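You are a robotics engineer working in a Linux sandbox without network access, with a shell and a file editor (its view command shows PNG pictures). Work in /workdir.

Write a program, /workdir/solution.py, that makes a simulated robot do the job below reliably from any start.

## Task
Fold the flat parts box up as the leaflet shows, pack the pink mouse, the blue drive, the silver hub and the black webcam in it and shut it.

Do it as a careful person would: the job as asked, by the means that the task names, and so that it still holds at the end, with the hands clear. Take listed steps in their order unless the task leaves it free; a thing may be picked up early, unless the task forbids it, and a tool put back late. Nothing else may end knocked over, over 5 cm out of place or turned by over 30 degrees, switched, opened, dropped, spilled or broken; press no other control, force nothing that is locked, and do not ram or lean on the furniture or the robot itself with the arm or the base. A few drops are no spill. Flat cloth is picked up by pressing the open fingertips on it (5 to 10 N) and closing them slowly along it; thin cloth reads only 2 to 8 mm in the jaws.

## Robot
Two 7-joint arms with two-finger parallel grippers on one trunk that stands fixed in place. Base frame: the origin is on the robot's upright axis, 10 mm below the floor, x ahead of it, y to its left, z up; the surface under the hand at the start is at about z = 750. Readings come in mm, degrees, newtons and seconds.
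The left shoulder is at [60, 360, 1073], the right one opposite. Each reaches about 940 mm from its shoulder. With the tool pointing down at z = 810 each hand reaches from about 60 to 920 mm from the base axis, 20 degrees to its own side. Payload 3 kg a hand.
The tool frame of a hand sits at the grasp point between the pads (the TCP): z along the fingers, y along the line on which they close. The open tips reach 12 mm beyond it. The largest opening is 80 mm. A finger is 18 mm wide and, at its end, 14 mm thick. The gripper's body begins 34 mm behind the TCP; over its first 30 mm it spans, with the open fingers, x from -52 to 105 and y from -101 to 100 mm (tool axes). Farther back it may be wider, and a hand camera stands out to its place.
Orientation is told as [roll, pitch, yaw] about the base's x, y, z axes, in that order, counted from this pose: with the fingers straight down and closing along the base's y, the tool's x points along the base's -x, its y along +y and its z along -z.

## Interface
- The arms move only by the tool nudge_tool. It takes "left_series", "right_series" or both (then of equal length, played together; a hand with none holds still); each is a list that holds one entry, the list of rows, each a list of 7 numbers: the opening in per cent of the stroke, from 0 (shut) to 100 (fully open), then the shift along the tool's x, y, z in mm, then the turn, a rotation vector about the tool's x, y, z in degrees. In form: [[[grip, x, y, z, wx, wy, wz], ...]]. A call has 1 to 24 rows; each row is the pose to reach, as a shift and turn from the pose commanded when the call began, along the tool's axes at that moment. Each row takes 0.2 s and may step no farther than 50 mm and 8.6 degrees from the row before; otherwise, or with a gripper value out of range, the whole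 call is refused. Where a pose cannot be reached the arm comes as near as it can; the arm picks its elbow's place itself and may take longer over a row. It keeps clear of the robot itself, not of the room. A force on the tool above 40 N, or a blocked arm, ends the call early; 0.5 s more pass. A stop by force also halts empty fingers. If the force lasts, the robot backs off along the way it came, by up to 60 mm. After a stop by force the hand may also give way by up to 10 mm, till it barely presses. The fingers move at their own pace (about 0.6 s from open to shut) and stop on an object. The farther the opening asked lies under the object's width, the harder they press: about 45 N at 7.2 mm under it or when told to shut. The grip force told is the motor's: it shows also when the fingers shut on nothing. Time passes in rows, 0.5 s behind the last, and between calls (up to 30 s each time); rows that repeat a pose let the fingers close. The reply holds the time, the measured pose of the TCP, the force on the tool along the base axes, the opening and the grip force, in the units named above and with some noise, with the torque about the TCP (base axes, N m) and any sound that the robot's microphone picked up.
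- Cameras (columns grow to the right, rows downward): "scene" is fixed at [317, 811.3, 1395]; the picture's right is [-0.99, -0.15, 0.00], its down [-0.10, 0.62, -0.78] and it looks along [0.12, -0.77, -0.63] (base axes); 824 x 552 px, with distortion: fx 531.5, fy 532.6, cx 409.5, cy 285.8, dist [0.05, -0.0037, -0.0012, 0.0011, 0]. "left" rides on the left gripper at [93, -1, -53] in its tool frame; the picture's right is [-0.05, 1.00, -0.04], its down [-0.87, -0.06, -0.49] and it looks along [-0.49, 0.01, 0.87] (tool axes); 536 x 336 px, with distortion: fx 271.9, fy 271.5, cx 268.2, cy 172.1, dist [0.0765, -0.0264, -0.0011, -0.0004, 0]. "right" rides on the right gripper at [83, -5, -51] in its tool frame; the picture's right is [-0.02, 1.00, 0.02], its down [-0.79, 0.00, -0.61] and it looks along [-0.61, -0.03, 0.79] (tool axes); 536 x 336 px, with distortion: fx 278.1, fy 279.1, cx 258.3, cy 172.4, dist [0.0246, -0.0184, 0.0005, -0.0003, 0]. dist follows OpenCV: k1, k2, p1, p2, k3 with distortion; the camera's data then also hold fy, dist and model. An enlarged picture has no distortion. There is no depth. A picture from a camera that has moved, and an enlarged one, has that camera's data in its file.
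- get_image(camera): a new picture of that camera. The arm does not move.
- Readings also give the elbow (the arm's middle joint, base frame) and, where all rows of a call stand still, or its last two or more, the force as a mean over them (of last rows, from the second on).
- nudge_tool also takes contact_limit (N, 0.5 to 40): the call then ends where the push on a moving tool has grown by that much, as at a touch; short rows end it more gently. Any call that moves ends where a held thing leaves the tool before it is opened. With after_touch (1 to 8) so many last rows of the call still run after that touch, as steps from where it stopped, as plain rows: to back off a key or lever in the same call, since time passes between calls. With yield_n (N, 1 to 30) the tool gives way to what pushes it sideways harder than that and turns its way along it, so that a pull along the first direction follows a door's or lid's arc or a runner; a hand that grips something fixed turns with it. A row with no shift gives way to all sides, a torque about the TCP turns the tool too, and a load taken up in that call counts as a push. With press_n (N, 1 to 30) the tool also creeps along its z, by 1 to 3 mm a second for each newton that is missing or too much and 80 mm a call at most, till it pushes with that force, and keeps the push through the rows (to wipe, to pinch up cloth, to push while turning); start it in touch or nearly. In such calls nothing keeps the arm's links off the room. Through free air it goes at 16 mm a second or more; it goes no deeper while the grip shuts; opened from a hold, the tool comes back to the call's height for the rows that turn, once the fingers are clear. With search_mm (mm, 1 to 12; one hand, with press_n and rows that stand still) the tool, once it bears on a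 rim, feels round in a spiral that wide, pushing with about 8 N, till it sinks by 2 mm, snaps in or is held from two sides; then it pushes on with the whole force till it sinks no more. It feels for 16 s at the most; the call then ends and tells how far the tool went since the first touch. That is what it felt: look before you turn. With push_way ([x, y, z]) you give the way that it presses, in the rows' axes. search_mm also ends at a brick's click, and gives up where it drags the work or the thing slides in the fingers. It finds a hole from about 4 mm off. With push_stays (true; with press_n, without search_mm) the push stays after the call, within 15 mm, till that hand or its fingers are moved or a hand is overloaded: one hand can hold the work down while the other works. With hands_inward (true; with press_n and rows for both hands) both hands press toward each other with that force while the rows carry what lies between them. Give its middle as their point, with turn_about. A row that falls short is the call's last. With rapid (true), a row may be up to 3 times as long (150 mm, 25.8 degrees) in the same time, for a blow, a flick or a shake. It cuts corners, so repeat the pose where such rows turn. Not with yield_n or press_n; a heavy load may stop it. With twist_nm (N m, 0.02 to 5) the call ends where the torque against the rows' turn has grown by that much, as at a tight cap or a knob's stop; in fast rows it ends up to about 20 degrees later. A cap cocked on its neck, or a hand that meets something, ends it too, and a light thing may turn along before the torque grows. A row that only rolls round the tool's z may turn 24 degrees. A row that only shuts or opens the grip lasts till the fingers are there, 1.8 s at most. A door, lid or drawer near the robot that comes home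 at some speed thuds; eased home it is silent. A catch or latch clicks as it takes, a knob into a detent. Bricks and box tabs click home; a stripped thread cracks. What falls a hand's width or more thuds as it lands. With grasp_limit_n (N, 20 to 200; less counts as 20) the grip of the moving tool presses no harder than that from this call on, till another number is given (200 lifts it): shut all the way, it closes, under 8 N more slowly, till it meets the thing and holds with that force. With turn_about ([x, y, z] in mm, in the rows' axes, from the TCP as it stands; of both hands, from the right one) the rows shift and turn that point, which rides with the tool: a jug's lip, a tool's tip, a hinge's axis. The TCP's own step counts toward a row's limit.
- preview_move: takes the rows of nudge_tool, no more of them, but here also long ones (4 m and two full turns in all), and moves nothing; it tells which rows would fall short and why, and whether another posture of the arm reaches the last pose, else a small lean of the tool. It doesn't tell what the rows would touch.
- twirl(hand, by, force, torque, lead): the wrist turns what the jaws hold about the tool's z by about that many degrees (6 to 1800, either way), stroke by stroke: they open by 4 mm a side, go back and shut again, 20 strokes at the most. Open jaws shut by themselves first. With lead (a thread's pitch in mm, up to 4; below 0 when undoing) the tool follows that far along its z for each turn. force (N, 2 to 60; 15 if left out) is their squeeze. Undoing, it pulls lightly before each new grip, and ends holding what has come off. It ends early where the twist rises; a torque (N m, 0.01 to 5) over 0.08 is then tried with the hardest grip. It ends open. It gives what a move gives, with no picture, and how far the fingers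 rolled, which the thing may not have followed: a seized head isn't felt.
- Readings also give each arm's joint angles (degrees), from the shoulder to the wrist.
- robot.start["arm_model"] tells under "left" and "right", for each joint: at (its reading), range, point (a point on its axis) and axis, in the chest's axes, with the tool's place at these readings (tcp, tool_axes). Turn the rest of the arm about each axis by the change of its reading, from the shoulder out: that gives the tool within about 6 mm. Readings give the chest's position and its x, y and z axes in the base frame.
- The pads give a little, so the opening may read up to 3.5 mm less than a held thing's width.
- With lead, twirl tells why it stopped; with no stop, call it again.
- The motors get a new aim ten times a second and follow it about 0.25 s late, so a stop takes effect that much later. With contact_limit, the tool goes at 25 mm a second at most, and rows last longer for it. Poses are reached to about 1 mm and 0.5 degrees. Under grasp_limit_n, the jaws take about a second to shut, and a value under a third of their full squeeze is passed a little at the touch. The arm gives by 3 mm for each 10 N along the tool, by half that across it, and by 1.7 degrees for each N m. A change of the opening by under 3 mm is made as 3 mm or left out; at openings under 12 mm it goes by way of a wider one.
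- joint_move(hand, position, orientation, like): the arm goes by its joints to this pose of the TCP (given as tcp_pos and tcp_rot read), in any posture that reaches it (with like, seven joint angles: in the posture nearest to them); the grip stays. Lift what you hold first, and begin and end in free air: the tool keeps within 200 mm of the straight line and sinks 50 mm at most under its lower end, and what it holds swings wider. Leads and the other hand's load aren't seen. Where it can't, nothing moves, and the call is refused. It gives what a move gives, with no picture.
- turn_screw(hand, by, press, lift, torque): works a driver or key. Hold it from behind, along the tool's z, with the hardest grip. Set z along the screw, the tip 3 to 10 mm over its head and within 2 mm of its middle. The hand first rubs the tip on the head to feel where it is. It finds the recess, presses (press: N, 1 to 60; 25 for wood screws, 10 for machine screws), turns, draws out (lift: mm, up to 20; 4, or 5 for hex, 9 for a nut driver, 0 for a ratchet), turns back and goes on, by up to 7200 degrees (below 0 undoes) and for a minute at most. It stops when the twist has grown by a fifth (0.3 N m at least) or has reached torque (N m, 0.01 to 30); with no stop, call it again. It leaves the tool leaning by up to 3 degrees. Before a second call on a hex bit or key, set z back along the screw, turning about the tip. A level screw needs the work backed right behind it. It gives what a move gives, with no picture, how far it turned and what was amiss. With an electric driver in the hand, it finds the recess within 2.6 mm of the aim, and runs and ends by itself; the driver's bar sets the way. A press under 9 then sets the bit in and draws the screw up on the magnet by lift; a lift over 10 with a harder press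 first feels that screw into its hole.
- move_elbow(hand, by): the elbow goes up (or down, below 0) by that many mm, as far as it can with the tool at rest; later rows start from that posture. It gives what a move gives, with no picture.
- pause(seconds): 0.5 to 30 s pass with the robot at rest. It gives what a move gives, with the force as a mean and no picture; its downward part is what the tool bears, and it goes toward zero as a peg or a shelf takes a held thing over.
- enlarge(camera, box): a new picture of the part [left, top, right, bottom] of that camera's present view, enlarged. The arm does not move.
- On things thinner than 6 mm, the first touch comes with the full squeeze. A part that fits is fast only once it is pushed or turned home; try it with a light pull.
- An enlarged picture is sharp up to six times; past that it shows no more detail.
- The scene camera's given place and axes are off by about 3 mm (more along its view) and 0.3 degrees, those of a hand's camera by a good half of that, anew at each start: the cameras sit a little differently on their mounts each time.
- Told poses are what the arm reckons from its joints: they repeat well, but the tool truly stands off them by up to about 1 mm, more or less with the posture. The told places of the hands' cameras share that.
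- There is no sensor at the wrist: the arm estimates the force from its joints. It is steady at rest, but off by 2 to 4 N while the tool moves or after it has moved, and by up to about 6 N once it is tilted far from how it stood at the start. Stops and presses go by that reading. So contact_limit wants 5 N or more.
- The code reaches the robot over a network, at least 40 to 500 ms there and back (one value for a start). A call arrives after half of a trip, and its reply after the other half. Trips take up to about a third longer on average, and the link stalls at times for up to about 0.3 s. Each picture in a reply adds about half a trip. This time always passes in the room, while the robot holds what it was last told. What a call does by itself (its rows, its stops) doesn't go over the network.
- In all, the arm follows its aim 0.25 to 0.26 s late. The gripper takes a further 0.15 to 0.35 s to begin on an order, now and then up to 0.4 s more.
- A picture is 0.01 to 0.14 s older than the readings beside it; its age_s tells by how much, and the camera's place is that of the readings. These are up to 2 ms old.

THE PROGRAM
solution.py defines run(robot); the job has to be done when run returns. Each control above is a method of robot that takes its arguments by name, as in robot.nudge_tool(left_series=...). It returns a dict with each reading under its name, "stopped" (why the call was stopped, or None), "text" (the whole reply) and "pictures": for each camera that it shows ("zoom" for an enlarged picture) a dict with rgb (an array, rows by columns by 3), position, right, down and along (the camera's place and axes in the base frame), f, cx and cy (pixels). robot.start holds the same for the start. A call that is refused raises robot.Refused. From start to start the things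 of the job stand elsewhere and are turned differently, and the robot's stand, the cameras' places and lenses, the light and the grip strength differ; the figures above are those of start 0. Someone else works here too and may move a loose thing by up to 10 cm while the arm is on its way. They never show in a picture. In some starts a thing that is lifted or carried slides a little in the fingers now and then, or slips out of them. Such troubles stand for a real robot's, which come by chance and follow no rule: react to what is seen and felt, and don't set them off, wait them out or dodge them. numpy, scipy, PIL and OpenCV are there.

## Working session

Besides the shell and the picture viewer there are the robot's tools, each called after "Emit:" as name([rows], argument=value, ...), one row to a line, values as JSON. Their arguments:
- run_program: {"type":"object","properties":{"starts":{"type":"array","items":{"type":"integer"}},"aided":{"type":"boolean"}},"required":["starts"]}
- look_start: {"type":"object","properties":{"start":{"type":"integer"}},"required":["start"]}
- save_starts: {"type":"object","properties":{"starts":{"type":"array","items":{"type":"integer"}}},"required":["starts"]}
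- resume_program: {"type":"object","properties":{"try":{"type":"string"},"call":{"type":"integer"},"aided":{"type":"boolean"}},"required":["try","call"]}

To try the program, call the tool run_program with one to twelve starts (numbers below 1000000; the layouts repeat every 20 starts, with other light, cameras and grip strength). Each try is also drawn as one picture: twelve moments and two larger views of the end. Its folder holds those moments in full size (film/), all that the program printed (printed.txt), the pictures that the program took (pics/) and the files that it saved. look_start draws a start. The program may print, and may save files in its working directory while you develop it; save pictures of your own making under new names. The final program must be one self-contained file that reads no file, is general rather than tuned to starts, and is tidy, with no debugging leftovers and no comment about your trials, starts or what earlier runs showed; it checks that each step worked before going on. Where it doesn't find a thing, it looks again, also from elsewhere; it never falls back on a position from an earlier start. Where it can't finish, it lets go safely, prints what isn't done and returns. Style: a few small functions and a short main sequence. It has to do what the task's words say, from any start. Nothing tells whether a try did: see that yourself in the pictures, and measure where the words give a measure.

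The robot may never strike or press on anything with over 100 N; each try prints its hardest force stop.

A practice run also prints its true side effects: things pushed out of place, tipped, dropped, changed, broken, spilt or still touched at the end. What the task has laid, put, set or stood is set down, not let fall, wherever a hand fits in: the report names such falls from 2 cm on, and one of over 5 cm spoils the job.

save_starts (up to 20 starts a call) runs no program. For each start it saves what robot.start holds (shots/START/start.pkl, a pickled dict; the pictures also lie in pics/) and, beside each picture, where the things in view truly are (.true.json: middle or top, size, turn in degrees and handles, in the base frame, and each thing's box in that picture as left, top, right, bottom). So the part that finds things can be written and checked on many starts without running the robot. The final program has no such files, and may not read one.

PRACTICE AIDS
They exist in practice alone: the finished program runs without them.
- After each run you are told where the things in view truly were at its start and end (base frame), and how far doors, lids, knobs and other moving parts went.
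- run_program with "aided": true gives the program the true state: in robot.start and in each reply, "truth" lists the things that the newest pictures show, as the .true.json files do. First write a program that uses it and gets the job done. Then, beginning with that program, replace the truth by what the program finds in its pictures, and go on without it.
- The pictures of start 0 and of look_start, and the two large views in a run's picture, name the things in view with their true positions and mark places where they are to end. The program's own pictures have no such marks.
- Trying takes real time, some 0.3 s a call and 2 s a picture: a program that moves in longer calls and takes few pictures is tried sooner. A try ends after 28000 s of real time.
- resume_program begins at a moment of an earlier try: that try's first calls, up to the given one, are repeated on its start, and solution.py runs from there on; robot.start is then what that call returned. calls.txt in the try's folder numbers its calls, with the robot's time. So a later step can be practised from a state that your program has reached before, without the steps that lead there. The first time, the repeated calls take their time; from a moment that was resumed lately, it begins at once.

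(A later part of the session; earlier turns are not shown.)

```bash
cd /workdir && cat src/40_plan.py src/62_tray.py
```

```text
# ---------------------------------------------------------------- keeping clear

LEAFLET_HALF, LEAFLET_HEIGHT, LEAFLET_SLOPE = 210.0, 265.0, 62.0
ARM_MARGIN, LEAFLET_MARGIN, AMPLE = 22.0, 6.0, 20.0
VIEW_HEIGHT = 230.0
SWIVELS = vec(0, -30, 30, -55, 55)

# A way to do something: poses to go through, the card's edges at each of them (or at all of
# them), and what else tells this way from the others.
Way = namedtuple("Way", "arm poses card how", defaults=(None, None))


class NoRoom(Trouble):
    """None of the ways can be gone; held is the other hand's pose if that has to stay."""

    def __init__(self, ways, held):
        super().__init__("no hand finds room")
        self.ways, self.held = ways, held

    def cured_at(self, cell, box):
        """Whether one of the ways could be gone if the box stood there."""
        real, cell.box = cell.box, box
        staying = self.held and cell.other(self.ways[0].arm).solve([self.held])[0]
        cured = any(rate(cell, way, staying, box.to_local(thing_points(cell)))[0] > -8 for way in self.ways)
        cell.box = real
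        return cured


class Cell:
    """The two arms and what is known about the table."""

    def __init__(self, robot):
        self.robot, self.reply = robot, robot.start
        self.box = Frame((0, 0, 745))             # the plain table frame until the box is found
        self.angles = dict.fromkeys(PANELS, 0.0)  # how far each panel is folded
        self.leaflet = Frame((1e4, 0, 0))         # the middle of its foot, with x pointing into it
        self.things = {}                          # frames of the loose things
        self.table = None                         # on its near edge, with x pointing into it
        self.work = None                          # what the box was last placed for
        self.clicks = 0                           # how many the microphone has picked up
        self.arms = self.left, self.right = Arm(self, "left"), Arm(self, "right")

    def other(self, arm):
        return self.right if arm is self.left else self.left


def leaflet_distance(cell, points):
    x, y, z = np.moveaxis(cell.leaflet.to_local(points), -1, 0)
    cos, sin, _ = heading(LEAFLET_SLOPE)
    face = np.maximum.reduce([z * cos - x * sin, z - LEAFLET_HEIGHT, -x])
    beside = np.abs(y) - LEAFLET_HALF
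    return np.where(beside > 0, np.hypot(np.maximum(face, 0), beside), face)


def room(cell, arm, q, others):
    """For rows of joint angles, the mm to spare from the leaflet, the table, the arm's own
    foot and the other arm in those postures."""
    (centres, radii), (theirs, their_radii) = arm.balls(q), cell.other(arm).balls(others)
    apart = np.min([(cdist(centres.reshape(-1, 3), balls) - their_radii).min(1) for balls in theirs], 0)
    spare = [leaflet_distance(cell, centres) - radii - LEAFLET_MARGIN,
             2 * (centres[:, 3:22, 2] - radii[3:22] - cell.box.origin[2]),
             apart.reshape(len(centres), -1) - radii - ARM_MARGIN]
    spare += [norm(centres[:, 15:] - centres[:, [k]]) - radii[15:] - radii[k] - 10 for k in range(5)]
    return np.min([part.min(1) for part in spare], 0)


def roomy(cell, arm, pose, swivel):
    """The pose or, where it is too tight for a move by the joints, one beside it."""
    shifts = square_grid(80, 40).reshape(-1, 3)
    q, spare = arm.solve([shifted(pose, by) for by in shifts], swivel)
    spare = np.minimum(room(cell, arm, q, cell.other(arm).joints()), 10 * spare)
    return shifted(pose, shifts[np.argmax(spare.clip(max=AMPLE) - norm(shifts) / 40)])


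def travel(cell, arm, pose, swivel=0.0):
    """Take the hand through free air to the pose: by the joints, and in tight places straight."""
    if room(cell, arm, arm.joints(), cell.other(arm).joints()) < AMPLE:
        arm.move(roomy(cell, arm, arm.aim, arm.joints()[2]))
    swing_to(cell, arm, roomy(cell, arm, pose, swivel), swivel)
    if norm(arm.aim.p - pose.p) > 1:
        arm.move(pose._replace(gap=arm.aim.gap), settle=1)


def swing_to(cell, arm, pose, swivel):
    """Go to the pose by the joints, by a detour if the direct way is tight."""
    start, end = arm.joints(), arm.solve([pose], swivel)[0][0]
    lowest = cell.box.origin[2] + min(arm.aim.p[2], pose.p[2]) - 12

    def spare_along(a, b):
        t = np.linspace(0, 1, 13)[:, None, None]
        path = (a * (1 - t) + b * t).reshape(-1, 7)
        return np.minimum(room(cell, arm, path, cell.other(arm).joints()),
                          2 * (arm.links(path)[2][:, 2] - lowest)).reshape(13, -1)

    direct = spare_along(start, end)
    enough = min(direct[0, 0], direct[-1, 0], AMPLE) - 3
    if direct.min() < enough:
        detours = [Pose(p + vec(dx, -arm.sign * dy, dz) @ cell.box.R, cell.box.R.T @ R, pose.gap)
                   for p, R in product((arm.aim.p, pose.p), arm.links(np.linspace(start, end, 5))[3])
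                   for dx, dy, dz in product((-80, 0, 80), (0, 70, 160), (20, 110))]
        via, spare = arm.solve(detours)
        spare = np.min([spare_along(start, via).min(0), spare_along(via, end).min(0), 3 * spare], 0)
        best = np.argmax(np.minimum(spare, enough) - (norm(via - start) + norm(via - end)) / 200)
        if max(spare[best], direct.min()) < min(enough, -8):
            raise Trouble(f"the {arm.name} arm has no clear way")
        if spare[best] > direct.min():
            arm.jump(detours[best], via[best])
    arm.jump(pose, end)


def safe_height(cell):
    """The height at which the fingertips pass over the card and see it well."""
    return standing_edges(cell.angles)[:, 2].max(initial=70) + 40


def rise(cell, arm, height=None):
    """Lift the fingertips straight up to a safe height."""
    missing = (height or safe_height(cell)) - tip_of(arm.measured())[2]
    if missing > 3:
        arm.back_off(UP * missing)


def let_go(cell, arm):
    """Open the fingers if something may be between them, and lift them."""
    if arm.aim.gap < 13:
        arm.grip(max(44, arm.measured().gap + 8))
    while arm.read("grip_force") > 2 and arm.aim.gap < OPEN:
        arm.grip(min(arm.aim.gap + 12, OPEN))
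    rise(cell, arm)


def withdraw(cell):
    """Open and lift both hands, whatever they were doing."""
    for arm in cell.arms[::-1]:
        with suppress(Trouble):
            let_go(cell, arm)


def overhead(cell, arm, x, y, height):
    """The pose over a place in the base frame, with the camera looking away from the robot."""
    return tips(cell.box.to_local((x, y, cell.box.origin[2] + height)), tool(180 - cell.box.yaw),
                arm.aim.gap)


def parking(cell, arm):
    return overhead(cell, arm, 440, -arm.sign * 520, 280)


def stand_by(cell, arm):
    """Take the arm to its own side, out of the other one's way."""
    if norm(parking(cell, arm).p - arm.aim.p) > 30:
        rise(cell, arm)
        travel(cell, arm, parking(cell, arm))


def hovering(cell, pose):
    return shifted(pose, UP * max(0, safe_height(cell) - tip_of(pose)[2]))


def upright(pose, height=0):
    """The pose with the fingers straight down over the same point, at least that high."""
    x, y, z = tip_of(pose)
    return tips(vec(x, y, max(z, height)), tool(azimuth(pose.R[:, 0])), pose.gap)


def rate(cell, way, staying, things, helper=()):
    """How well the arm goes that way (-inf: not at all), with the best swivel of its elbow and
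    the pose to begin from. Staying tells the other arm's joints, unless that one makes room."""
    arm, other, above, alone = way.arm, cell.other(way.arm), hovering(cell, way.poses[0]), staying is None
    others = other.solve([parking(cell, other)])[0] if alone else staying
    path = [upright(above, VIEW_HEIGHT), upright(above)] * alone + [above, *way.poses]
    q, spare = arm.solve(path * len(SWIVELS), np.repeat(SWIVELS, len(path)))
    spare = np.minimum(room(cell, arm, q, others), 3 * (spare - 2)).reshape(len(SWIVELS), -1).min(1)
    q = q.reshape(len(SWIVELS), -1, 7)
    spare = np.minimum(spare.clip(max=AMPLE), 85 - np.abs(np.diff(q, axis=1)).max((1, 2)))
    cards = way.card or [standing_edges(cell.angles)]
    for k in np.flatnonzero(spare > -8):
        spare[k] = min(spare[k], 4 * min(map(arm.clearance, way.poses, q[k, -len(way.poses):],
                                             cycle(cards), cycle([things]))))
    scores = np.where(spare > -8, spare - np.abs(SWIVELS) / 12, -np.inf)
    if helper:
        theirs, _ = other.solve([hovering(cell, helper[0]), *helper])
        scores += np.minimum(room(cell, arm, q[:, -len(way.poses)], theirs[0]),
                             room(cell, arm, q[:, -1], theirs[1:])).clip(max=5)
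    return scores.max(), SWIVELS[np.argmax(scores)], path[0]


def reach(cell, ways, alone=True, touching=None, helper=()):
    """Choose one of the ways, of equal ones the first, and take its hand over its first pose.
    Unless the other hand is needed where it is, that one makes room. Helper tells poses that
    the other hand is to take while this one stays at the way's end."""
    things = cell.box.to_local(thing_points(cell, but=touching))
    if touching:
        walls = (standing_edges(cell.angles) + square_grid(4, 8)[:, :, None]).reshape(-1, 3)
        things = np.vstack([things, walls, walls * (1, 1, 0.25)])
    other = cell.other(ways[0].arm)
    held, staying = (None, None) if alone else (other.measured(), other.joints())
    scores, swivels, begins = zip(*[rate(cell, way, staying, things, helper) for way in ways])
    for k in np.argsort(np.linspace(0, 8, len(ways)) - scores)[:np.isfinite(scores).sum()]:
        with suppress(Trouble):
            if alone:
                stand_by(cell, cell.other(ways[k].arm))
            rise(cell, ways[k].arm)
            travel(cell, ways[k].arm, begins[k], swivels[k])
            return ways[k]
    raise NoRoom(ways, held)


def descend(cell, arm, pose):
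    """Come down to the pose from over it, with the fingers set before, feeling for what is in the way."""
    arm.move(hovering(cell, pose))
    arm.grip(pose.gap)
    arm.move(shifted(pose, UP * max(25, WALL + 10 - tip_of(pose)[2])), step=20)
    with suppress(Trouble):
        arm.move(pose, step=8, contact_limit=12)
    if norm(arm.aim.p - pose.p) > 4:
        raise Trouble(f"something is in the {arm.name} hand's way")


# ---------------------------------------------------------------- making the tray

# For each work: a good x, y and yaw of the box, and places of a wrist (arm, x, y) with the least
# and the greatest distance that they may have from its shoulder.
WORK = {
    "tray": (vec(530, 150, -2), [("left", -140, 90, 230, 750), ("left", -330, -80, 200, 750),
                                 ("left", 100, -180, 300, 780), ("right", 150, -90, 300, 845),
                                 ("right", -250, -80, 485, 720)]),
    "lid": (vec(540, 150, -14), [("left", -100, 215, 335, 750), ("left", 100, -170, 300, 760),
                                 ("left", -214, 378, 290, 772), ("left", 214, 378, 290, 772),
                                 ("right", 0, -70, 300, 750)]),
}
ASIDE = vec(-30, -40, 0)  # takes the right hand from the left side out from under the left arm


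def sign_of(name):
    """1 for a panel on the right, -1 for one on the left."""
    return np.sign(PANELS[name].outline[0][0])


def tipped(name, angle):
    """The floor's frame when it is tipped up about that panel's crease."""
    panel = PANELS[name]
    frame = swung(heading(panel.outward) * panel.hinge + UP * CARD / 2, heading(panel.outward + 90), angle)
    return Frame(frame.origin + UP * angle / 27, R=frame.R)


def side_grip(name, y, camera, lean):
    """The pose that holds a side upright by its faces, leaning along it."""
    return tips(vec(PANELS[name].hinge * sign_of(name), y, 26), tool(camera, lean, 90), 0)


def over_wall(x, camera, y, z, lean, gap, side=None):
    """A pose at the front wall, leaning away from the box."""
    return tips(vec(x, y, z), tool(camera, lean, -90), gap, side)


def grip_card(arm, name):
    arm.grip(0, grasp_limit_n=FULL_GRIP)
    if arm.measured().gap < 1:
        raise Trouble(f"the {name} is not in the fingers")


def take_hold(cell, way, name):
    """Grip the side or wall at the way's first pose. The hand follows the edge of a slanting side
    while its fingers bring that upright."""
    grip, (cos, sin, _) = way.poses[0], heading(np.clip(cell.angles[name], 35, 90))
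    slanting = shifted(grip, (WALL - 9.5 / sin) * cos * heading(PANELS[name].outward) + WALL * (sin - 1) * UP)
    width = 19 * cos / sin + CARD
    descend(cell, way.arm, slanting._replace(gap=width + 32))
    way.arm.grip(width + 5, grasp_limit_n=FULL_GRIP)
    way.arm.move(grip, step=8)
    grip_card(way.arm, name)
    return way


def hold_down(cell, way, force):
    """Press on the card at the way's first pose, and keep pressing."""
    descend(cell, way.arm, way.poses[0])
    way.arm.press(-UP, force, settle=8, push_stays=True)


def at_left_edge(camera, angle, below):
    """The pose with the back of a finger on the left side and its tip that far below the edge."""
    lean = np.clip(angle / 4 - 4, -1, 15)
    cos, sin, _ = heading(max(angle, 90 - lean))
    edge = folded("left side", {"left side": angle}, (-146.5, -12, 0))
    return finger_back(edge + below * vec(cos, 0, -sin), tool(camera, lean, 180), 14, 0)


def rub_edge_up(cell, camera):
    """Push on the flat side's edge and take it up by friction. Where the finger loses it, the
    blank is slid a little, as the table's edge may be in the way."""
    holder, arm = cell.arms
    poses = [at_left_edge(camera, angle, 0.7) for angle in (0, 8, 16, 24, 32, 45)]
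    arm.move(shifted(poses[0], vec(-4.5, 0, 40)), shifted(poses[0], -4.5 * X), step=10)
    arm.move(shifted(poses[0], 2 * X), step=3)
    arm.press(X, 15, settle=6)
    arm.aim = poses[0]
    arm.press(X, 15, *poses[1:3], step=3)
    if arm.force()[0] > -5:
        arm.back_off(40 * UP, ASIDE)
        holder.drag(-10 * X)
        raise Trouble("the left side's edge slips off")
    arm.press(X, 13, *poses[3:5], step=3)
    arm.move(poses[5], step=4)
    slid = (arm.measured().p - poses[5].p) * X
    cell.box = Frame(cell.box.to_base(slid), cell.box.yaw)
    arm.back_off(-35 * X)


def raise_left_side(cell):
    """The left hand holds the blank down while the right one pushes the side upright."""
    def pushing(camera):
        poses = [at_left_edge(camera, angle, 9) for angle in range(15, 140, 10)]
        coming = [shifted(poses[0], by - 14 * X) for by in (ASIDE + 36 * UP, 36 * UP, 0)]
        return Way(cell.right, coming + [shifted(pose, 2 * X) for pose in poses], how=camera)

    ways = [pushing(-90), pushing(90)]
    holds = [Way(cell.left, [tips(vec(50, 12, CARD + lean / 10), tool(toward + flip, lean, toward), OPEN)])
             for toward, lean, flip in product((0, 30, 60), (15, 25), (0, 180))]
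    hold_down(cell, approach(cell, holds, "left side", helper=ways[0].poses[1::2]), 22)
    arm, poses, _, camera = reach(cell, ways, alone=False)
    descend(cell, arm, poses[0])
    if cell.angles["left side"] < 13:
        rub_edge_up(cell, camera)
    arm.move(*poses[1:3], step=15, settle=2)
    arm.move(*poses[3:], step=5)
    arm.back_off(-50 * X, ASIDE)
    cell.angles["left side"] = sprung(128)
    withdraw(cell)
    confirm(cell, cell.left, "left side", 52)


def work_places(cell, work):
    """Places for the box that are on the table, clear of the rest, and in reach for that work,
    the best first."""
    box, outline, things = cell.box, edges(cell.angles, 25), thing_points(cell)[:, :2]
    support = vec((-112, -82, 0), (-112, 82, 0), (-50, 280, 0))
    elbow_room = along([(205, -130, 0), (205, 250, 0), (120, 340, 0)], 30)
    liked, needs = WORK[work]
    shoulders = vec(*[getattr(cell, need[0]).shoulder for need in needs])
    *wrists, nearest, farthest = vec(*[need[1:] for need in needs]).T

    def from_things(frame):
        return cdist(frame.to_base(outline)[:, :2], things).min()

    def cost(shift):
        frame = box.moved(*shift)
        away = norm((frame.to_base(np.column_stack([*wrists, nearest * 0])) - shoulders)[:, :2])
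        from_edge = cell.table.to_local(frame.to_base(support))[:, 0].min()
        lacking = vec(-from_edge, 16 - from_edge, -leaflet_distance(cell, frame.to_base(elbow_room)).min(),
                      np.maximum(nearest - away, away - farthest).max(), 28 - from_things(frame),
                      8 - min(from_things(box.moved(*shift * t)) for t in (0.3, 0.65)))
        return (norm((vec(*frame.origin[:2], frame.yaw) - liked) * (1, 0.6, 4))
                + lacking.clip(0) @ (8, 2, 8, 5, 12, 30))

    best = min(vec(*product(range(-120, 121, 20), range(-120, 161, 20), range(-66, 25, 6))), key=cost)
    around = best + vec(*product(range(-2, 3), repeat=3)) * (8, 8, 2)
    return [box.moved(*shift) for shift in sorted(around, key=cost)]


def place_box(cell, work, lack=None):
    """Slide the box by a raised side to where the hands can do that work and, if they lacked
    room, where they have it to spare."""
    def will_do(place):
        nearby = [place.moved(x, y, 0) for x, y in product((5, -5), repeat=2)]
        return not lack or all(lack.cured_at(cell, box) for box in nearby)

    places, card, ways = work_places(cell, work), standing_edges(cell.angles), []
    goal = next(filter(will_do, places), places[0])
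    side = "right side" if cell.angles["right side"] > 45 else "left side"
    stages = [Frame(cell.box.to_local(goal.origin) * t + UP * z, (goal.yaw - cell.box.yaw) * t)
              for t, z in ((0, 0), (0, 2), (0.33, 2), (0.67, 2), (1, 2), (1, 0))]
    for arm, y, camera in product(cell.arms, (45, 0), (90, -90)):
        grip = side_grip(side, y, camera, 0)
        ways.append(Way(arm, [stage.place(grip) for stage in stages],
                        [stage.to_base(card) for stage in stages]))
    arm, poses, *_ = take_hold(cell, approach(cell, ways), side)
    arm.move(*poses, step=12)
    cell.box = Frame(cell.box.to_base(stages[-1].origin), cell.box.yaw + stages[-1].yaw)
    cell.work = work
    let_go(cell, arm)


def raise_right_side(cell):
    """The left hand keeps the side on the table while the right one tips the floor up and back."""
    angles, hinge = np.linspace(0, 50, 8), -PANELS["left side"].hinge * X
    lifts = [tipped("right side", angle).to_base(hinge) - hinge for angle in angles]
    card = tipped("right side", 50).to_base(edges({"right side": 50, "left side": 40}))
    ways = [Way(cell.right, [shifted(side_grip("left side", -52, *how), lift) for lift in lifts])
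            for how in product((-90, 90), (-15, 0, -28))]
    holds = [Way(cell.left, [tips(vec(122, 50, 4 + lean / 3), tool(camera, lean, camera + 90), 14)], [card])
             for camera, lean in product((0, 15, -15), (8, 17, 0))]
    right, poses, *_ = take_hold(cell, approach(cell, ways, helper=holds[0].poses), "left side")
    hold_down(cell, reach(cell, holds, alone=False, helper=poses), 22)
    right.move(*poses, step=15)
    rise(cell, cell.left, 60)
    right.move(*poses[::-1], step=15)
    cell.angles["right side"] = sprung(50)
    withdraw(cell)
    confirm(cell, cell.left, "right side", 13)


def hold_side(cell, holder, helper, *loose):
    """Hold the side that leaves the other hand room for those poses."""
    side = "right side" if holder is cell.left else "left side"
    grips = [side_grip(side, *vec(48, camera, lean) * -holder.sign)
             for camera, lean in product((90, -90), (30, 15))]
    take_hold(cell, approach(cell, [Way(holder, [grip]) for grip in grips], *loose, helper=helper), side)


def flatten_side(cell, name):
    """Sweep the side over and press it down, so that it springs back to upright."""
    def sweeping(camera, angle):
        x, y, z = folded(name, {name: angle}, (143 * sign, 45 * sign, 0))
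        lower, wider = vec(13, 3.5) * max(heading(angle)[0], 0)
        return tips(vec(x + (8 + wider) * sign, y, max(z - lower, 2)), tool(camera), 24)

    sign = sign_of(name)
    holder, arm = cell.arms if sign < 0 else cell.arms[::-1]
    ways = [Way(arm, [sweeping(camera, angle) for angle in range(20, 141, 10)]) for camera in (180, 0)]
    hold_side(cell, holder, ways[0].poses[::3], name)
    poses, way = reach(cell, ways, alone=False).poses, vec(-0.37 * sign, 0, -0.93)
    descend(cell, arm, shifted(poses[0], 7 * sign * X))
    arm.move(*poses, step=6)
    for _ in range(6):
        arm.press(way, 29, settle=9)
        if tip_of(arm.measured())[2] < 20:
            break
        arm.move(shifted(arm.aim, -6 * way), step=4)
    arm.back_off(-20 * way, -35 * way)
    cell.angles.update({ear: -35 for ear in PANELS if PANELS[ear].parent == name}, **{name: 90})
    withdraw(cell)
    confirm(cell, cell.left, name, 78)


def ways_to_sweep(cell, arm, name):
    """Ways to push an ear round. On the side that is not held, the hand turns with the ear and
    pushes it near the floor, or that side would give way."""
    def pushing(lean, toward, camera, angle):
        spot = sign_of(name) * (124 if held else 111), -arm.sign * 116, -11 if camera % 180 else -8
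        R = tool(camera, lean, toward) if held else tool(camera + max(angle, 0), 0.72 * lean, toward)
        return tips(folded(name, {PANELS[name].parent: 90, name: angle}, spot), R, 0)

    held, away = sign_of(name) == arm.sign, -90 * arm.sign
    angles = np.linspace(min(cell.angles[name], 40) - 42, 172, 20)
    leans = (0, 0), (14, away), (20, away - 45), (20, away + 45), (25, 0)
    for lean, camera in product(leans, (away, 180, 0) if held else (180, 0)):
        first, *rest = [pushing(*lean, camera, angle) for angle in (*angles, *angles[angles > 65][::-1])]
        yield Way(arm, [shifted(first, 8 * sign_of(name) * X), *rest])


def fold_ear(cell, name):
    """One hand holds the box, the other pushes the ear nearly onto its side: it springs back to square."""
    holder, arm = cell.arms if "front" in name else cell.arms[::-1]
    ways = list(ways_to_sweep(cell, arm, name))
    hold_side(cell, holder, ways[0].poses[::3], name)
    poses = reach(cell, ways, alone=False).poses
    descend(cell, arm, poses[0])
    arm.move(*poses, step=10)
    cell.angles[name] = 90
    withdraw(cell)
    confirm(cell, cell.left, name, 60)


def ways_to_tip(cell, name, y, leans, angles):
    """Ways to fold a wall that lies on the table by tipping the floor up, held by its right side."""
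    for angle, lean, camera in product(angles, leans, (90, -90)):
        grip, stages = side_grip("right side", y, camera, lean), np.linspace(0, angle, 8)
        yield Way(cell.left, [tipped(name, stage).place(grip) for stage in stages],
                  [tipped(name, stage).to_base(edges({**cell.angles, name: stage})) for stage in stages])


def raise_front_wall(cell):
    """The right hand keeps the wall on the table while the left one tips the floor up and back."""
    holds = [Way(cell.right, [over_wall(x, -90, -118, 8, lean, 14)])
             for lean, x in product((23, 17, 12), (-14, 20, -45))]
    ways = list(ways_to_tip(cell, "front wall", 53, (32, 24), (55, 50)))
    left, poses, *_ = take_hold(cell, approach(cell, ways, helper=holds[0].poses), "right side")
    hold_down(cell, reach(cell, holds, alone=False, helper=poses), 14)
    left.move(*poses)
    cell.right.back_off(vec(0, -25, 20), vec(0, -55, 30))
    left.move(*poses[::-1])
    cell.angles["front wall"] = sprung(57)
    withdraw(cell)
    confirm(cell, left, "front wall", 14)


def rolling(x, camera, rest):
    """Poses that push the front wall up with the back of one finger, bend the inner wall over
    the ears with it, and bring both fingers down astride the double wall."""
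    def pushing(wall, top, lean=25, gap=44):
        R, angles = tool(camera, lean, -90), {"front wall": wall, "wall top": top}
        edge, face = folded("inner wall", angles, [(x, -175, 0), (x, -165, 0)])
        return finger_back(edge + 10 * R[:, 2] if wall < 65 else face, R, gap, 90)

    pushes = [pushing(*stage) for stage in (
        (rest, 0, 15, 16), (max(rest, 48), 0, 22, 30), (62, 2), (75, 4), (88, 10), (90, 35), (90, 60))]
    astride = [over_wall(x, camera, *stage) for stage in (
        (-89, 33, 25, 40, -90), (-85, 30, 15, 37, -90), (-84, 27, 0, 34, -90), (-68.5, 16, 0, 31))]
    return [shifted(pushes[0], -14 * Y), *pushes, *astride]


def rock_home(arm, x, camera):
    """Pinch the double wall and rock it, which draws the inner wall's two tabs down till they
    click into their slots."""
    arm.move(over_wall(x, camera, -70, 7, -10, 28), step=5)
    arm.move(over_wall(x, camera, -73, 7, -10, 0), step=4, settle=3)
    rocks = 0
    for lean in (-6, -2, 2, 6, *[0, -9] * 8):
        gap = arm.measured().gap
        arm.move(over_wall(x, camera, gap / 2 - 83, 8, lean, 0), step=4, settle=2)
        if lean == 0 and rocks >= 3 and arm.cell.clicks >= 2:
            return
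        rocks += lean == -9 and 2 * CARD < gap < 3.5 * CARD
    raise Trouble("the inner wall does not go home")


def roll_front_wall(cell):
    """Roll the inner wall over the ears and lock it."""
    hold_side(cell, cell.left, rolling(12, 180, 30)[-3:], "front wall")
    card = [standing_edges({**cell.angles, "front wall": 0})]
    arm, poses, _, how = reach(cell, [Way(cell.right, rolling(*how, cell.angles["front wall"]), card, how)
                                      for how in product((12, -20), (180, 0))], alone=False)
    descend(cell, arm, poses[0])
    for pose in poses[1:]:
        arm.move(pose, step=5, grasp_limit_n=FULL_GRIP)
    let_go(cell, cell.left)
    stand_by(cell, cell.left)
    rock_home(arm, *how)
    cell.angles.update({name: 90 for name in PANELS if name not in COVER})
    withdraw(cell)


def press_front_wall(cell):
    arm, (top,), *_ = approach(cell, [Way(cell.right, [tips(vec(0, -77, 50), tool(camera), OPEN)])
                                      for camera in (-90, 90)])
    descend(cell, arm, top)
    arm.move(shifted(top, -3 * UP), step=3)
    arm.press(-UP, 25, settle=12)
    rise(cell, arm)


def raise_back_wall(cell):
    """The lid's weight keeps the wall on the table while the tray is tipped up and back."""
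    ways = list(ways_to_tip(cell, "back wall", -20, (-28, -22), (90, 80)))
    arm, poses, *_ = take_hold(cell, approach(cell, ways), "right side")
    arm.move(*poses, *poses[::-1])
    cell.angles["back wall"] = 25
    let_go(cell, arm)
    confirm(cell, arm, "back wall", 12)
```

Emit:
run_program(starts=[250,257,247,252,243,240,242,254,241,245,248,258])

```text
start 250: the program ran to its end; ended at 1275 s after 695 calls; force stops 0; side effects: none; picture: runs/143_start250/film.png
truly, at the start (base frame, mm): flat parts box middle [521.0, 248.0, 749.0], turned 30.0 degrees; pink mouse middle [505.0, -234.0, 763.0], turned -170.0 degrees; flat parts box inside top [520.0, 249.0, 751.0], turned 30.0 degrees; blue drive middle [659.0, -190.0, 756.0], turned -14.0 degrees; silver hub middle [554.0, -19.0, 757.0], turned 27.0 degrees; black webcam middle [678.0, 35.0, 762.0], turned -118.0 degrees; flat parts box right side middle [628.0, 311.0, 749.0], turned to 0.0 degrees (shut 90.0, open 0.0); flat parts box front wall middle [574.0, 158.0, 749.0], turned to -0.0 degrees (shut 90.0, open 0.0); flat parts box right front ear middle [682.0, 219.0, 749.0], turned to -0.0 degrees (shut 90.0, open 0.0); flat parts box wall top middle [587.0, 136.0, 749.0], turned to -0.0 degrees (shut 90.0, open 0.0); flat parts box back wall middle [468.0, 338.0, 749.0], turned to -0.0 degrees (shut 90.0, open 0.0); flat parts box right back ear middle [575.0, 400.0, 749.0], turned to 0.0 degrees (shut 90.0, open 0.0); flat parts box inner wall middle [600.0, 114.0, 749.0], turned to 0.0 degrees (shut 90.0, open 0.0); flat parts box left side middle [414.0, 185.0, 749.0], turned to 0.0 degrees (shut 90.0, open 0.0); flat parts box left front ear middle [468.0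, 93.0, 749.0], turned to -0.0 degrees (shut 90.0, open 0.0); flat parts box left back ear middle [362.0, 274.0, 749.0], turned to 0.0 degrees (shut 90.0, open 0.0)
truly, at the end (base frame, mm): flat parts box inside top [537.0, 145.0, 751.0], turned -12.0 degrees; flat parts box back wall middle [553.0, 224.0, 772.0], turned to 87.4 degrees (shut 90.0, open 0.0); flat parts box left lid wing middle [444.0, 167.0, 773.0], turned to 94.1 degrees (shut 90.0, open 0.0); flat parts box left side middle [437.0, 163.0, 772.0], turned to 90.2 degrees (shut 90.0, open 0.0)
truly, parts that move: flat parts box right side turns from 90 (shut) to 0 (open) degrees: 0 at the start, 0 to 162.3 on the way, 90.1 at the end; flat parts box front wall turns from 90 (shut) to 0 (open) degrees: -0 at the start, -0 to 90.7 on the way, 89.4 at the end; flat parts box right front ear turns from 90 (shut) to 0 (open) degrees: -0 at the start, -77.6 to 152.7 on the way, 89.6 at the end; flat parts box wall top turns from 90 (shut) to 0 (open) degrees: -0 at the start, -0 to 98.1 on the way, 83.7 at the end; flat parts box back wall turns from 90 (shut) to 0 (open) degrees: -0 at the start, -1.5 to 90.6 on the way, 87.4 at the end; flat parts box right back ear turns from 90 (shut) to 0 (open) degrees: 0 at the start, -78.1 to 170.2 on the way, 89.4 at the end; flat parts box inner wall turns from 90 (shut) to 0 (open) degrees: 0 at the start, 0 to 112.1 on the way, 95.5 at the end; flat parts box left side turns from 90 (shut) to 0 (open) degrees: 0 at the start, 0 to 160.3 on the way, 90.2 at the end
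The box is folded, packed and shut.

start 257: the program ran to its end; ended at 1327 s after 763 calls; force stops 0; side effects: none; picture: runs/143_start257/film.png
truly, at the start (base frame, mm): flat parts box middle [518.0, 16.0, 740.0], turned -23.0 degrees; pink mouse middle [631.0, -185.0, 754.0], turned 101.0 degrees; flat parts box inside top [519.0, 18.0, 742.0], turned -23.0 degrees; blue drive middle [373.0, -176.0, 747.0], turned -147.0 degrees; silver hub middle [588.0, -366.0, 747.0], turned -155.0 degrees; black webcam middle [405.0, -311.0, 752.0], turned -49.0 degrees; flat parts box left side middle [404.0, 64.0, 740.0], turned to 0.0 degrees (shut 90.0, open 0.0); flat parts box back wall middle [559.0, 113.0, 740.0], turned to -0.0 degrees (shut 90.0, open 0.0); flat parts box left back ear middle [444.0, 160.0, 740.0], turned to 0.0 degrees (shut 90.0, open 0.0); flat parts box front wall middle [478.0, -80.0, 740.0], turned to -0.0 degrees (shut 90.0, open 0.0); flat parts box left front ear middle [363.0, -34.0, 740.0], turned to -0.0 degrees (shut 90.0, open 0.0); flat parts box wall top middle [468.0, -104.0, 740.0], turned to -0.0 degrees (shut 90.0, open 0.0); flat parts box right side middle [633.0, -32.0, 740.0], turned to 0.0 degrees (shut 90.0, open 0.0); flat parts box inner wall middle [458.0, -127.0, 740.0], turned to 0.0 degrees (shut 90.0, open 0.0); flat parts box lid middle [597.0, 204.0, 740.0], turned to 0.0 degrees (shut 90.0, open 0.0); flat parts box right back ear middle [673.0, 64.0, 740.0], turned to 0.0 degrees (shut 90.0, open 0.0)
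truly, at the end (base frame, mm): flat parts box inside top [533.0, 142.0, 742.0], turned -13.0 degrees; flat parts box back wall middle [551.0, 221.0, 763.0], turned to 87.3 degrees (shut 90.0, open 0.0); flat parts box left lid wing middle [440.0, 166.0, 765.0], turned to 91.2 degrees (shut 90.0, open 0.0); flat parts box left side middle [434.0, 162.0, 763.0], turned to 90.4 degrees (shut 90.0, open 0.0)
truly, parts that move: flat parts box left side turns from 90 (shut) to 0 (open) degrees: 0 at the start, 0 to 159.4 on the way, 90.4 at the end; flat parts box back wall turns from 90 (shut) to 0 (open) degrees: -0 at the start, -1.4 to 90.6 on the way, 87.3 at the end; flat parts box left back ear turns from 90 (shut) to 0 (open) degrees: 0 at the start, -68.9 to 152.7 on the way, 89.4 at the end; flat parts box front wall turns from 90 (shut) to 0 (open) degrees: -0 at the start, -0 to 90.7 on the way, 89.4 at the end; flat parts box left front ear turns from 90 (shut) to 0 (open) degrees: -0 at the start, -65.7 to 171.2 on the way, 89.6 at the end; flat parts box wall top turns from 90 (shut) to 0 (open) degrees: -0 at the start, -0 to 98.1 on the way, 85.9 at the end; flat parts box right side turns from 90 (shut) to 0 (open) degrees: 0 at the start, 0 to 162.1 on the way, 90.2 at the end; flat parts box inner wall turns from 90 (shut) to 0 (open) degrees: 0 at the start, 0 to 109.2 on the way, 93.2 at the end
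put in: pink mouse failed: the left arm does not reach
put in: silver hub failed: the silver hub is not in the fingers
put in: black webcam failed: the black webcam is not in the fingers
The box is folded, packed and shut.

start 247: the program ran to its end; ended at 1431 s after 696 calls; force stops 0; side effects: none; picture: runs/143_start247/film.png
truly, at the start (base frame, mm): flat parts box middle [435.0, 172.0, 733.0], turned 6.0 degrees; pink mouse middle [452.0, -118.0, 746.0], turned 38.0 degrees; flat parts box inside top [435.0, 173.0, 734.0], turned 6.0 degrees; blue drive middle [638.0, -223.0, 739.0], turned 153.0 degrees; silver hub middle [618.0, -53.0, 740.0], turned -163.0 degrees; black webcam middle [361.0, -118.0, 745.0], turned 58.0 degrees; flat parts box right side middle [558.0, 184.0, 733.0], turned to 0.0 degrees (shut 90.0, open 0.0); flat parts box right back ear middle [547.0, 287.0, 733.0], turned to 0.0 degrees (shut 90.0, open 0.0); box leaflet middle [795.0, 184.0, 864.0], turned -86.0 degrees; flat parts box right front ear middle [569.0, 78.0, 733.0], turned to -0.0 degrees (shut 90.0, open 0.0); flat parts box back wall middle [424.0, 276.0, 733.0], turned to -0.0 degrees (shut 90.0, open 0.0); flat parts box front wall middle [445.0, 68.0, 733.0], turned to -0.0 degrees (shut 90.0, open 0.0); flat parts box right lid wing middle [527.0, 389.0, 733.0], turned to 0.0 degrees (shut 90.0, open 0.0); flat parts box wall top middle [448.0, 42.0, 733.0], turned to -0.0 degrees (shut 90.0, open 0.0); flat parts box inner wall middle [450.0, 17.0, 733.0], turned to 0.0 degrees (shut 90.0, open 0.0); flat parts box lid middle [414.0, 374.0, 733.0], turned to 0.0 degrees (shut 90.0, open 0.0)
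truly, at the end (base frame, mm): flat parts box inside top [472.0, 248.0, 734.0], turned -3.0 degrees; flat parts box back wall middle [476.0, 328.0, 755.0], turned to 87.4 degrees (shut 90.0, open 0.0); flat parts box left back ear middle [400.0, 328.0, 755.0], turned to 89.4 degrees (shut 90.0, open 0.0); flat parts box lid middle [472.0, 253.0, 774.0], turned to 95.1 degrees (shut 90.0, open 0.0); flat parts box left lid wing middle [377.0, 256.0, 757.0], turned to 95.7 degrees (shut 90.0, open 0.0); flat parts box left side middle [371.0, 251.0, 755.0], turned to 90.0 degrees (shut 90.0, open 0.0); flat parts box right side middle [573.0, 241.0, 755.0], turned to 90.3 degrees (shut 90.0, open 0.0); flat parts box wall top middle [468.0, 167.0, 778.0], turned to 86.6 degrees (shut 90.0, open 0.0); flat parts box lid flap middle [468.0, 176.0, 753.0], turned to 84.5 degrees (shut 90.0, open 0.0); flat parts box inner wall middle [468.0, 171.0, 756.0], turned to 92.5 degrees (shut 90.0, open 0.0); flat parts box front wall middle [468.0, 164.0, 755.0], turned to 89.4 degrees (shut 90.0, open 0.0)
truly, parts that move: flat parts box right side turns from 90 (shut) to 0 (open) degrees: 0 at the start, 0 to 162 on the way, 90.3 at the end; flat parts box right back ear turns from 90 (shut) to 0 (open) degrees: 0 at the start, -78.1 to 170.1 on the way, 89.4 at the end; flat parts box right front ear turns from 90 (shut) to 0 (open) degrees: -0 at the start, -77.2 to 150.7 on the way, 89.6 at the end; flat parts box back wall turns from 90 (shut) to 0 (open) degrees: -0 at the start, -1.4 to 90.6 on the way, 87.4 at the end; flat parts box front wall turns from 90 (shut) to 0 (open) degrees: -0 at the start, -0 to 90.8 on the way, 89.4 at the end; flat parts box right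 lid wing turns from 90 (shut) to 0 (open) degrees: 0 at the start, 0 to 169.4 on the way, 95.2 at the end; flat parts box wall top turns from 90 (shut) to 0 (open) degrees: -0 at the start, -0 to 98.2 on the way, 86.6 at the end; flat parts box inner wall turns from 90 (shut) to 0 (open) degrees: 0 at the start, 0 to 107.3 on the way, 92.5 at the end
The box is folded, packed and shut.

start 252: the program ran to its end; ended at 1352 s after 725 calls; force stops 0; side effects: none; picture: runs/143_start252/film.png
truly, at the start (base frame, mm): flat parts box middle [391.0, 219.0, 740.0], turned 3.0 degrees; pink mouse middle [449.0, -101.0, 755.0], turned -125.0 degrees; flat parts box inside top [391.0, 221.0, 741.0], turned 3.0 degrees; blue drive middle [458.0, -7.0, 747.0], turned -22.0 degrees; silver hub middle [618.0, -48.0, 747.0], turned -4.0 degrees; black webcam middle [589.0, 108.0, 752.0], turned 20.0 degrees; flat parts box right back ear middle [510.0, 328.0, 740.0], turned to 0.0 degrees (shut 90.0, open 0.0); flat parts box right side middle [515.0, 225.0, 740.0], turned to 0.0 degrees (shut 90.0, open 0.0); flat parts box back wall middle [386.0, 323.0, 740.0], turned to -0.0 degrees (shut 90.0, open 0.0); flat parts box right lid wing middle [495.0, 430.0, 740.0], turned to 0.0 degrees (shut 90.0, open 0.0); flat parts box right front ear middle [520.0, 118.0, 740.0], turned to -0.0 degrees (shut 90.0, open 0.0); flat parts box lid middle [381.0, 422.0, 740.0], turned to 0.0 degrees (shut 90.0, open 0.0); flat parts box front wall middle [396.0, 115.0, 740.0], turned to -0.0 degrees (shut 90.0, open 0.0); box leaflet middle [767.0, 302.0, 871.0], turned -76.0 degrees; flat parts box wall top middle [397.0, 89.0, 740.0], turned to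 -0.0 degrees (shut 90.0, open 0.0); flat parts box left back ear middle [262.0, 317.0, 740.0], turned to 0.0 degrees (shut 90.0, open 0.0)
truly, at the end (base frame, mm): flat parts box inside top [390.0, 338.0, 741.0], turned -9.0 degrees; flat parts box back wall middle [402.0, 418.0, 763.0], turned to 87.4 degrees (shut 90.0, open 0.0); flat parts box lid middle [391.0, 344.0, 782.0], turned to 95.1 degrees (shut 90.0, open 0.0); flat parts box right lid wing middle [485.0, 327.0, 764.0], turned to 94.5 degrees (shut 90.0, open 0.0); flat parts box right side middle [490.0, 321.0, 763.0], turned to 90.0 degrees (shut 90.0, open 0.0); flat parts box left side middle [289.0, 352.0, 763.0], turned to 90.1 degrees (shut 90.0, open 0.0); flat parts box wall top middle [378.0, 259.0, 785.0], turned to 86.7 degrees (shut 90.0, open 0.0); flat parts box lid flap middle [379.0, 267.0, 760.0], turned to 84.4 degrees (shut 90.0, open 0.0); flat parts box inner wall middle [378.0, 263.0, 763.0], turned to 92.4 degrees (shut 90.0, open 0.0); flat parts box front wall middle [377.0, 256.0, 763.0], turned to 89.4 degrees (shut 90.0, open 0.0); box leaflet middle [767.0, 302.0, 871.0], turned -76.0 degrees
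truly, parts that move: flat parts box right back ear turns from 90 (shut) to 0 (open) degrees: 0 at the start, -76.8 to 168.9 on the way, 89.4 at the end; flat parts box right side turns from 90 (shut) to 0 (open) degrees: 0 at the start, 0 to 162.2 on the way, 90 at the end; flat parts box back wall turns from 90 (shut) to 0 (open) degrees: -0 at the start, -1.5 to 90.6 on the way, 87.4 at the end; flat parts box right lid wing turns from 90 (shut) to 0 (open) degrees: 0 at the start, 0 to 171.1 on the way, 94.5 at the end; flat parts box right front ear turns from 90 (shut) to 0 (open) degrees: -0 at the start, -76.5 to 150.8 on the way, 89.6 at the end; flat parts box lid turns from 90 (shut) to 0 (open) degrees: 0 at the start, -2.3 to 95.1 on the way, 95.1 at the end; flat parts box front wall turns from 90 (shut) to 0 (open) degrees: -0 at the start, -0.2 to 90.7 on the way, 89.4 at the end; flat parts box wall top turns from 90 (shut) to 0 (open) degrees: -0 at the start, -0 to 98.4 on the way, 86.7 at the end
put in: blue drive failed: something is in the left hand's way
The box is folded, packed and shut.

start 243: the program ran to its end; ended at 1361 s after 719 calls; force stops 0; side effects: none; picture: runs/143_start243/film.png
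truly, at the start (base frame, mm): flat parts box middle [506.0, 79.0, 740.0], turned 26.0 degrees; pink mouse middle [375.0, -348.0, 755.0], turned -32.0 degrees; flat parts box inside top [505.0, 80.0, 741.0], turned 26.0 degrees; blue drive middle [548.0, -223.0, 747.0], turned -169.0 degrees; silver hub middle [495.0, -293.0, 748.0], turned 111.0 degrees; black webcam middle [394.0, -160.0, 752.0], turned 155.0 degrees; flat parts box right side middle [618.0, 132.0, 740.0], turned to 0.0 degrees (shut 90.0, open 0.0); flat parts box right back ear middle [573.0, 225.0, 740.0], turned to 0.0 degrees (shut 90.0, open 0.0); flat parts box back wall middle [461.0, 173.0, 740.0], turned to -0.0 degrees (shut 90.0, open 0.0); flat parts box right front ear middle [664.0, 36.0, 740.0], turned to -0.0 degrees (shut 90.0, open 0.0); flat parts box front wall middle [551.0, -16.0, 740.0], turned to -0.0 degrees (shut 90.0, open 0.0); flat parts box wall top middle [562.0, -39.0, 740.0], turned to -0.0 degrees (shut 90.0, open 0.0); flat parts box right lid wing middle [520.0, 314.0, 740.0], turned to 0.0 degrees (shut 90.0, open 0.0); flat parts box inner wall middle [573.0, -62.0, 740.0], turned to 0.0 degrees (shut 90.0, open 0.0); flat parts box lid middle [418.0, 262.0, 740.0], turned to -0.0 degrees (shut 90.0, open 0.0); flat parts box left side middle [394.0, 25.0, 740.0], turned to 0.0 degrees (shut 90.0, open 0.0)
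truly, at the end (base frame, mm): flat parts box inside top [532.0, 141.0, 741.0], turned -13.0 degrees; flat parts box back wall middle [550.0, 220.0, 763.0], turned to 87.4 degrees (shut 90.0, open 0.0); flat parts box left lid wing middle [439.0, 166.0, 764.0], turned to 93.4 degrees (shut 90.0, open 0.0); flat parts box left side middle [433.0, 163.0, 763.0], turned to 90.3 degrees (shut 90.0, open 0.0)
truly, parts that move: flat parts box right side turns from 90 (shut) to 0 (open) degrees: 0 at the start, 0 to 162.6 on the way, 90.4 at the end; flat parts box right back ear turns from 90 (shut) to 0 (open) degrees: 0 at the start, -78 to 171.3 on the way, 89.4 at the end; flat parts box back wall turns from 90 (shut) to 0 (open) degrees: -0 at the start, -1.5 to 90.6 on the way, 87.4 at the end; flat parts box right front ear turns from 90 (shut) to 0 (open) degrees: -0 at the start, -77.7 to 151.6 on the way, 89.6 at the end; flat parts box front wall turns from 90 (shut) to 0 (open) degrees: -0 at the start, -0.2 to 90.7 on the way, 89.4 at the end; flat parts box wall top turns from 90 (shut) to 0 (open) degrees: -0 at the start, -0 to 98.3 on the way, 83.6 at the end; flat parts box right lid wing turns from 90 (shut) to 0 (open) degrees: 0 at the start, 0 to 167.8 on the way, 93.1 at the end; flat parts box inner wall turns from 90 (shut) to 0 (open) degrees: 0 at the start, 0 to 113.9 on the way, 95.5 at the end
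put in: black webcam failed: the black webcam is not in the fingers
The box is folded, packed and shut.

start 240: the program ran to its end; ended at 1325 s after 698 calls; force stops 0; side effects: none; picture: runs/143_start240/film.png
truly, at the start (base frame, mm): flat parts box middle [424.0, 130.0, 751.0], turned -9.0 degrees; pink mouse middle [537.0, -290.0, 766.0], turned 94.0 degrees; flat parts box inside top [424.0, 132.0, 753.0], turned -9.0 degrees; blue drive middle [433.0, -289.0, 758.0], turned -172.0 degrees; silver hub middle [449.0, -140.0, 758.0], turned -151.0 degrees; black webcam middle [539.0, -172.0, 763.0], turned -101.0 degrees; flat parts box right side middle [547.0, 111.0, 751.0], turned to 0.0 degrees (shut 90.0, open 0.0); flat parts box right back ear middle [563.0, 213.0, 751.0], turned to 0.0 degrees (shut 90.0, open 0.0); flat parts box back wall middle [440.0, 233.0, 751.0], turned to -0.0 degrees (shut 90.0, open 0.0); flat parts box right front ear middle [530.0, 5.0, 751.0], turned to -0.0 degrees (shut 90.0, open 0.0); box leaflet middle [754.0, 41.0, 882.0], turned -108.0 degrees; flat parts box right lid wing middle [569.0, 316.0, 751.0], turned to 0.0 degrees (shut 90.0, open 0.0); flat parts box front wall middle [408.0, 27.0, 751.0], turned to -0.0 degrees (shut 90.0, open 0.0); flat parts box lid middle [456.0, 331.0, 751.0], turned to 0.0 degrees (shut 90.0, open 0.0); flat parts box wall top middle [404.0, 2.0, 751.0], turned to -0.0 degrees (shut 90.0, open 0.0); flat parts box inner wall middle [400.0, -23.0, 751.0], turned to 0.0 degrees (shut 90.0, open 0.0)
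truly, at the end (base frame, mm): flat parts box inside top [486.0, 212.0, 753.0], turned -17.0 degrees; flat parts box back wall middle [510.0, 290.0, 774.0], turned to 87.4 degrees (shut 90.0, open 0.0); flat parts box left lid wing middle [396.0, 243.0, 776.0], turned to 95.4 degrees (shut 90.0, open 0.0); flat parts box left side middle [389.0, 240.0, 774.0], turned to 90.1 degrees (shut 90.0, open 0.0); flat parts box lid middle [488.0, 217.0, 793.0], turned to 95.1 degrees (shut 90.0, open 0.0)
truly, parts that move: flat parts box right side turns from 90 (shut) to 0 (open) degrees: 0 at the start, 0 to 161.8 on the way, 90.2 at the end; flat parts box right back ear turns from 90 (shut) to 0 (open) degrees: 0 at the start, -76.7 to 169.3 on the way, 89.4 at the end; flat parts box back wall turns from 90 (shut) to 0 (open) degrees: -0 at the start, -1.4 to 90.6 on the way, 87.4 at the end; flat parts box right front ear turns from 90 (shut) to 0 (open) degrees: -0 at the start, -76.2 to 152.1 on the way, 89.6 at the end; flat parts box right lid wing turns from 90 (shut) to 0 (open) degrees: 0 at the start, 0 to 171.2 on the way, 94.4 at the end; flat parts box front wall turns from 90 (shut) to 0 (open) degrees: -0 at the start, -0.1 to 90.7 on the way, 89.4 at the end; flat parts box lid turns from 90 (shut) to 0 (open) degrees: 0 at the start, -2.4 to 95.1 on the way, 95.1 at the end; flat parts box wall top turns from 90 (shut) to 0 (open) degrees: -0 at the start, -0 to 98.4 on the way, 86.8 at the end
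The box is folded, packed and shut.

start 242: the program ran to its end; ended at 1412 s after 727 calls; force stops 1, the hardest at 40 N; side effects: none; picture: runs/143_start242/film.png
truly, at the start (base frame, mm): flat parts box middle [616.0, 100.0, 738.0], turned 21.0 degrees; pink mouse middle [461.0, -157.0, 752.0], turned -139.0 degrees; flat parts box inside top [616.0, 102.0, 740.0], turned 21.0 degrees; blue drive middle [570.0, -201.0, 745.0], turned -138.0 degrees; silver hub middle [607.0, -281.0, 745.0], turned -22.0 degrees; black webcam middle [425.0, -291.0, 750.0], turned -49.0 degrees; flat parts box back wall middle [580.0, 198.0, 738.0], turned to -0.0 degrees (shut 90.0, open 0.0); flat parts box left back ear middle [464.0, 153.0, 738.0], turned to 0.0 degrees (shut 90.0, open 0.0); flat parts box left side middle [500.0, 56.0, 738.0], turned to 0.0 degrees (shut 90.0, open 0.0); flat parts box lid middle [545.0, 290.0, 738.0], turned to -0.0 degrees (shut 90.0, open 0.0); flat parts box left lid wing middle [437.0, 253.0, 738.0], turned to 0.0 degrees (shut 90.0, open 0.0); flat parts box front wall middle [653.0, 2.0, 738.0], turned to -0.0 degrees (shut 90.0, open 0.0); flat parts box left front ear middle [538.0, -44.0, 738.0], turned to -0.0 degrees (shut 90.0, open 0.0); flat parts box right back ear middle [696.0, 241.0, 738.0], turned to 0.0 degrees (shut 90.0, open 0.0); flat parts box right side middle [733.0, 144.0, 738.0], turned to 0.0 degrees (shut 90.0, open 0.0); flat parts box wall top middle [662.0, -22.0, 738.0], turned to -0.0 degrees (shut 90.0, open 0.0)
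truly, at the end (base frame, mm): flat parts box inside top [554.0, 113.0, 740.0], turned -10.0 degrees; flat parts box left back ear middle [492.0, 202.0, 761.0], turned to 89.4 degrees (shut 90.0, open 0.0); flat parts box back wall middle [568.0, 193.0, 761.0], turned to 87.4 degrees (shut 90.0, open 0.0)
truly, parts that move: flat parts box back wall turns from 90 (shut) to 0 (open) degrees: -0 at the start, -1.5 to 90.6 on the way, 87.4 at the end; flat parts box left back ear turns from 90 (shut) to 0 (open) degrees: 0 at the start, -70.4 to 150 on the way, 89.4 at the end; flat parts box left side turns from 90 (shut) to 0 (open) degrees: 0 at the start, 0 to 159.8 on the way, 90.6 at the end; flat parts box lid turns from 90 (shut) to 0 (open) degrees: -0 at the start, -2.2 to 95.1 on the way, 95.1 at the end; flat parts box left lid wing turns from 90 (shut) to 0 (open) degrees: 0 at the start, 0 to 172 on the way, 95.3 at the end; flat parts box front wall turns from 90 (shut) to 0 (open) degrees: -0 at the start, -0.5 to 90.8 on the way, 89.4 at the end; flat parts box left front ear turns from 90 (shut) to 0 (open) degrees: -0 at the start, -66.8 to 170.6 on the way, 89.6 at the end; flat parts box right back ear turns from 90 (shut) to 0 (open) degrees: 0 at the start, -40.4 to 168.6 on the way, 89.4 at the end
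put in: pink mouse failed: something is in the right hand's way
The box is folded, packed and shut.

start 254: the program ran to its end; ended at 1283 s after 745 calls; force stops 0; side effects: none; picture: runs/143_start254/film.png
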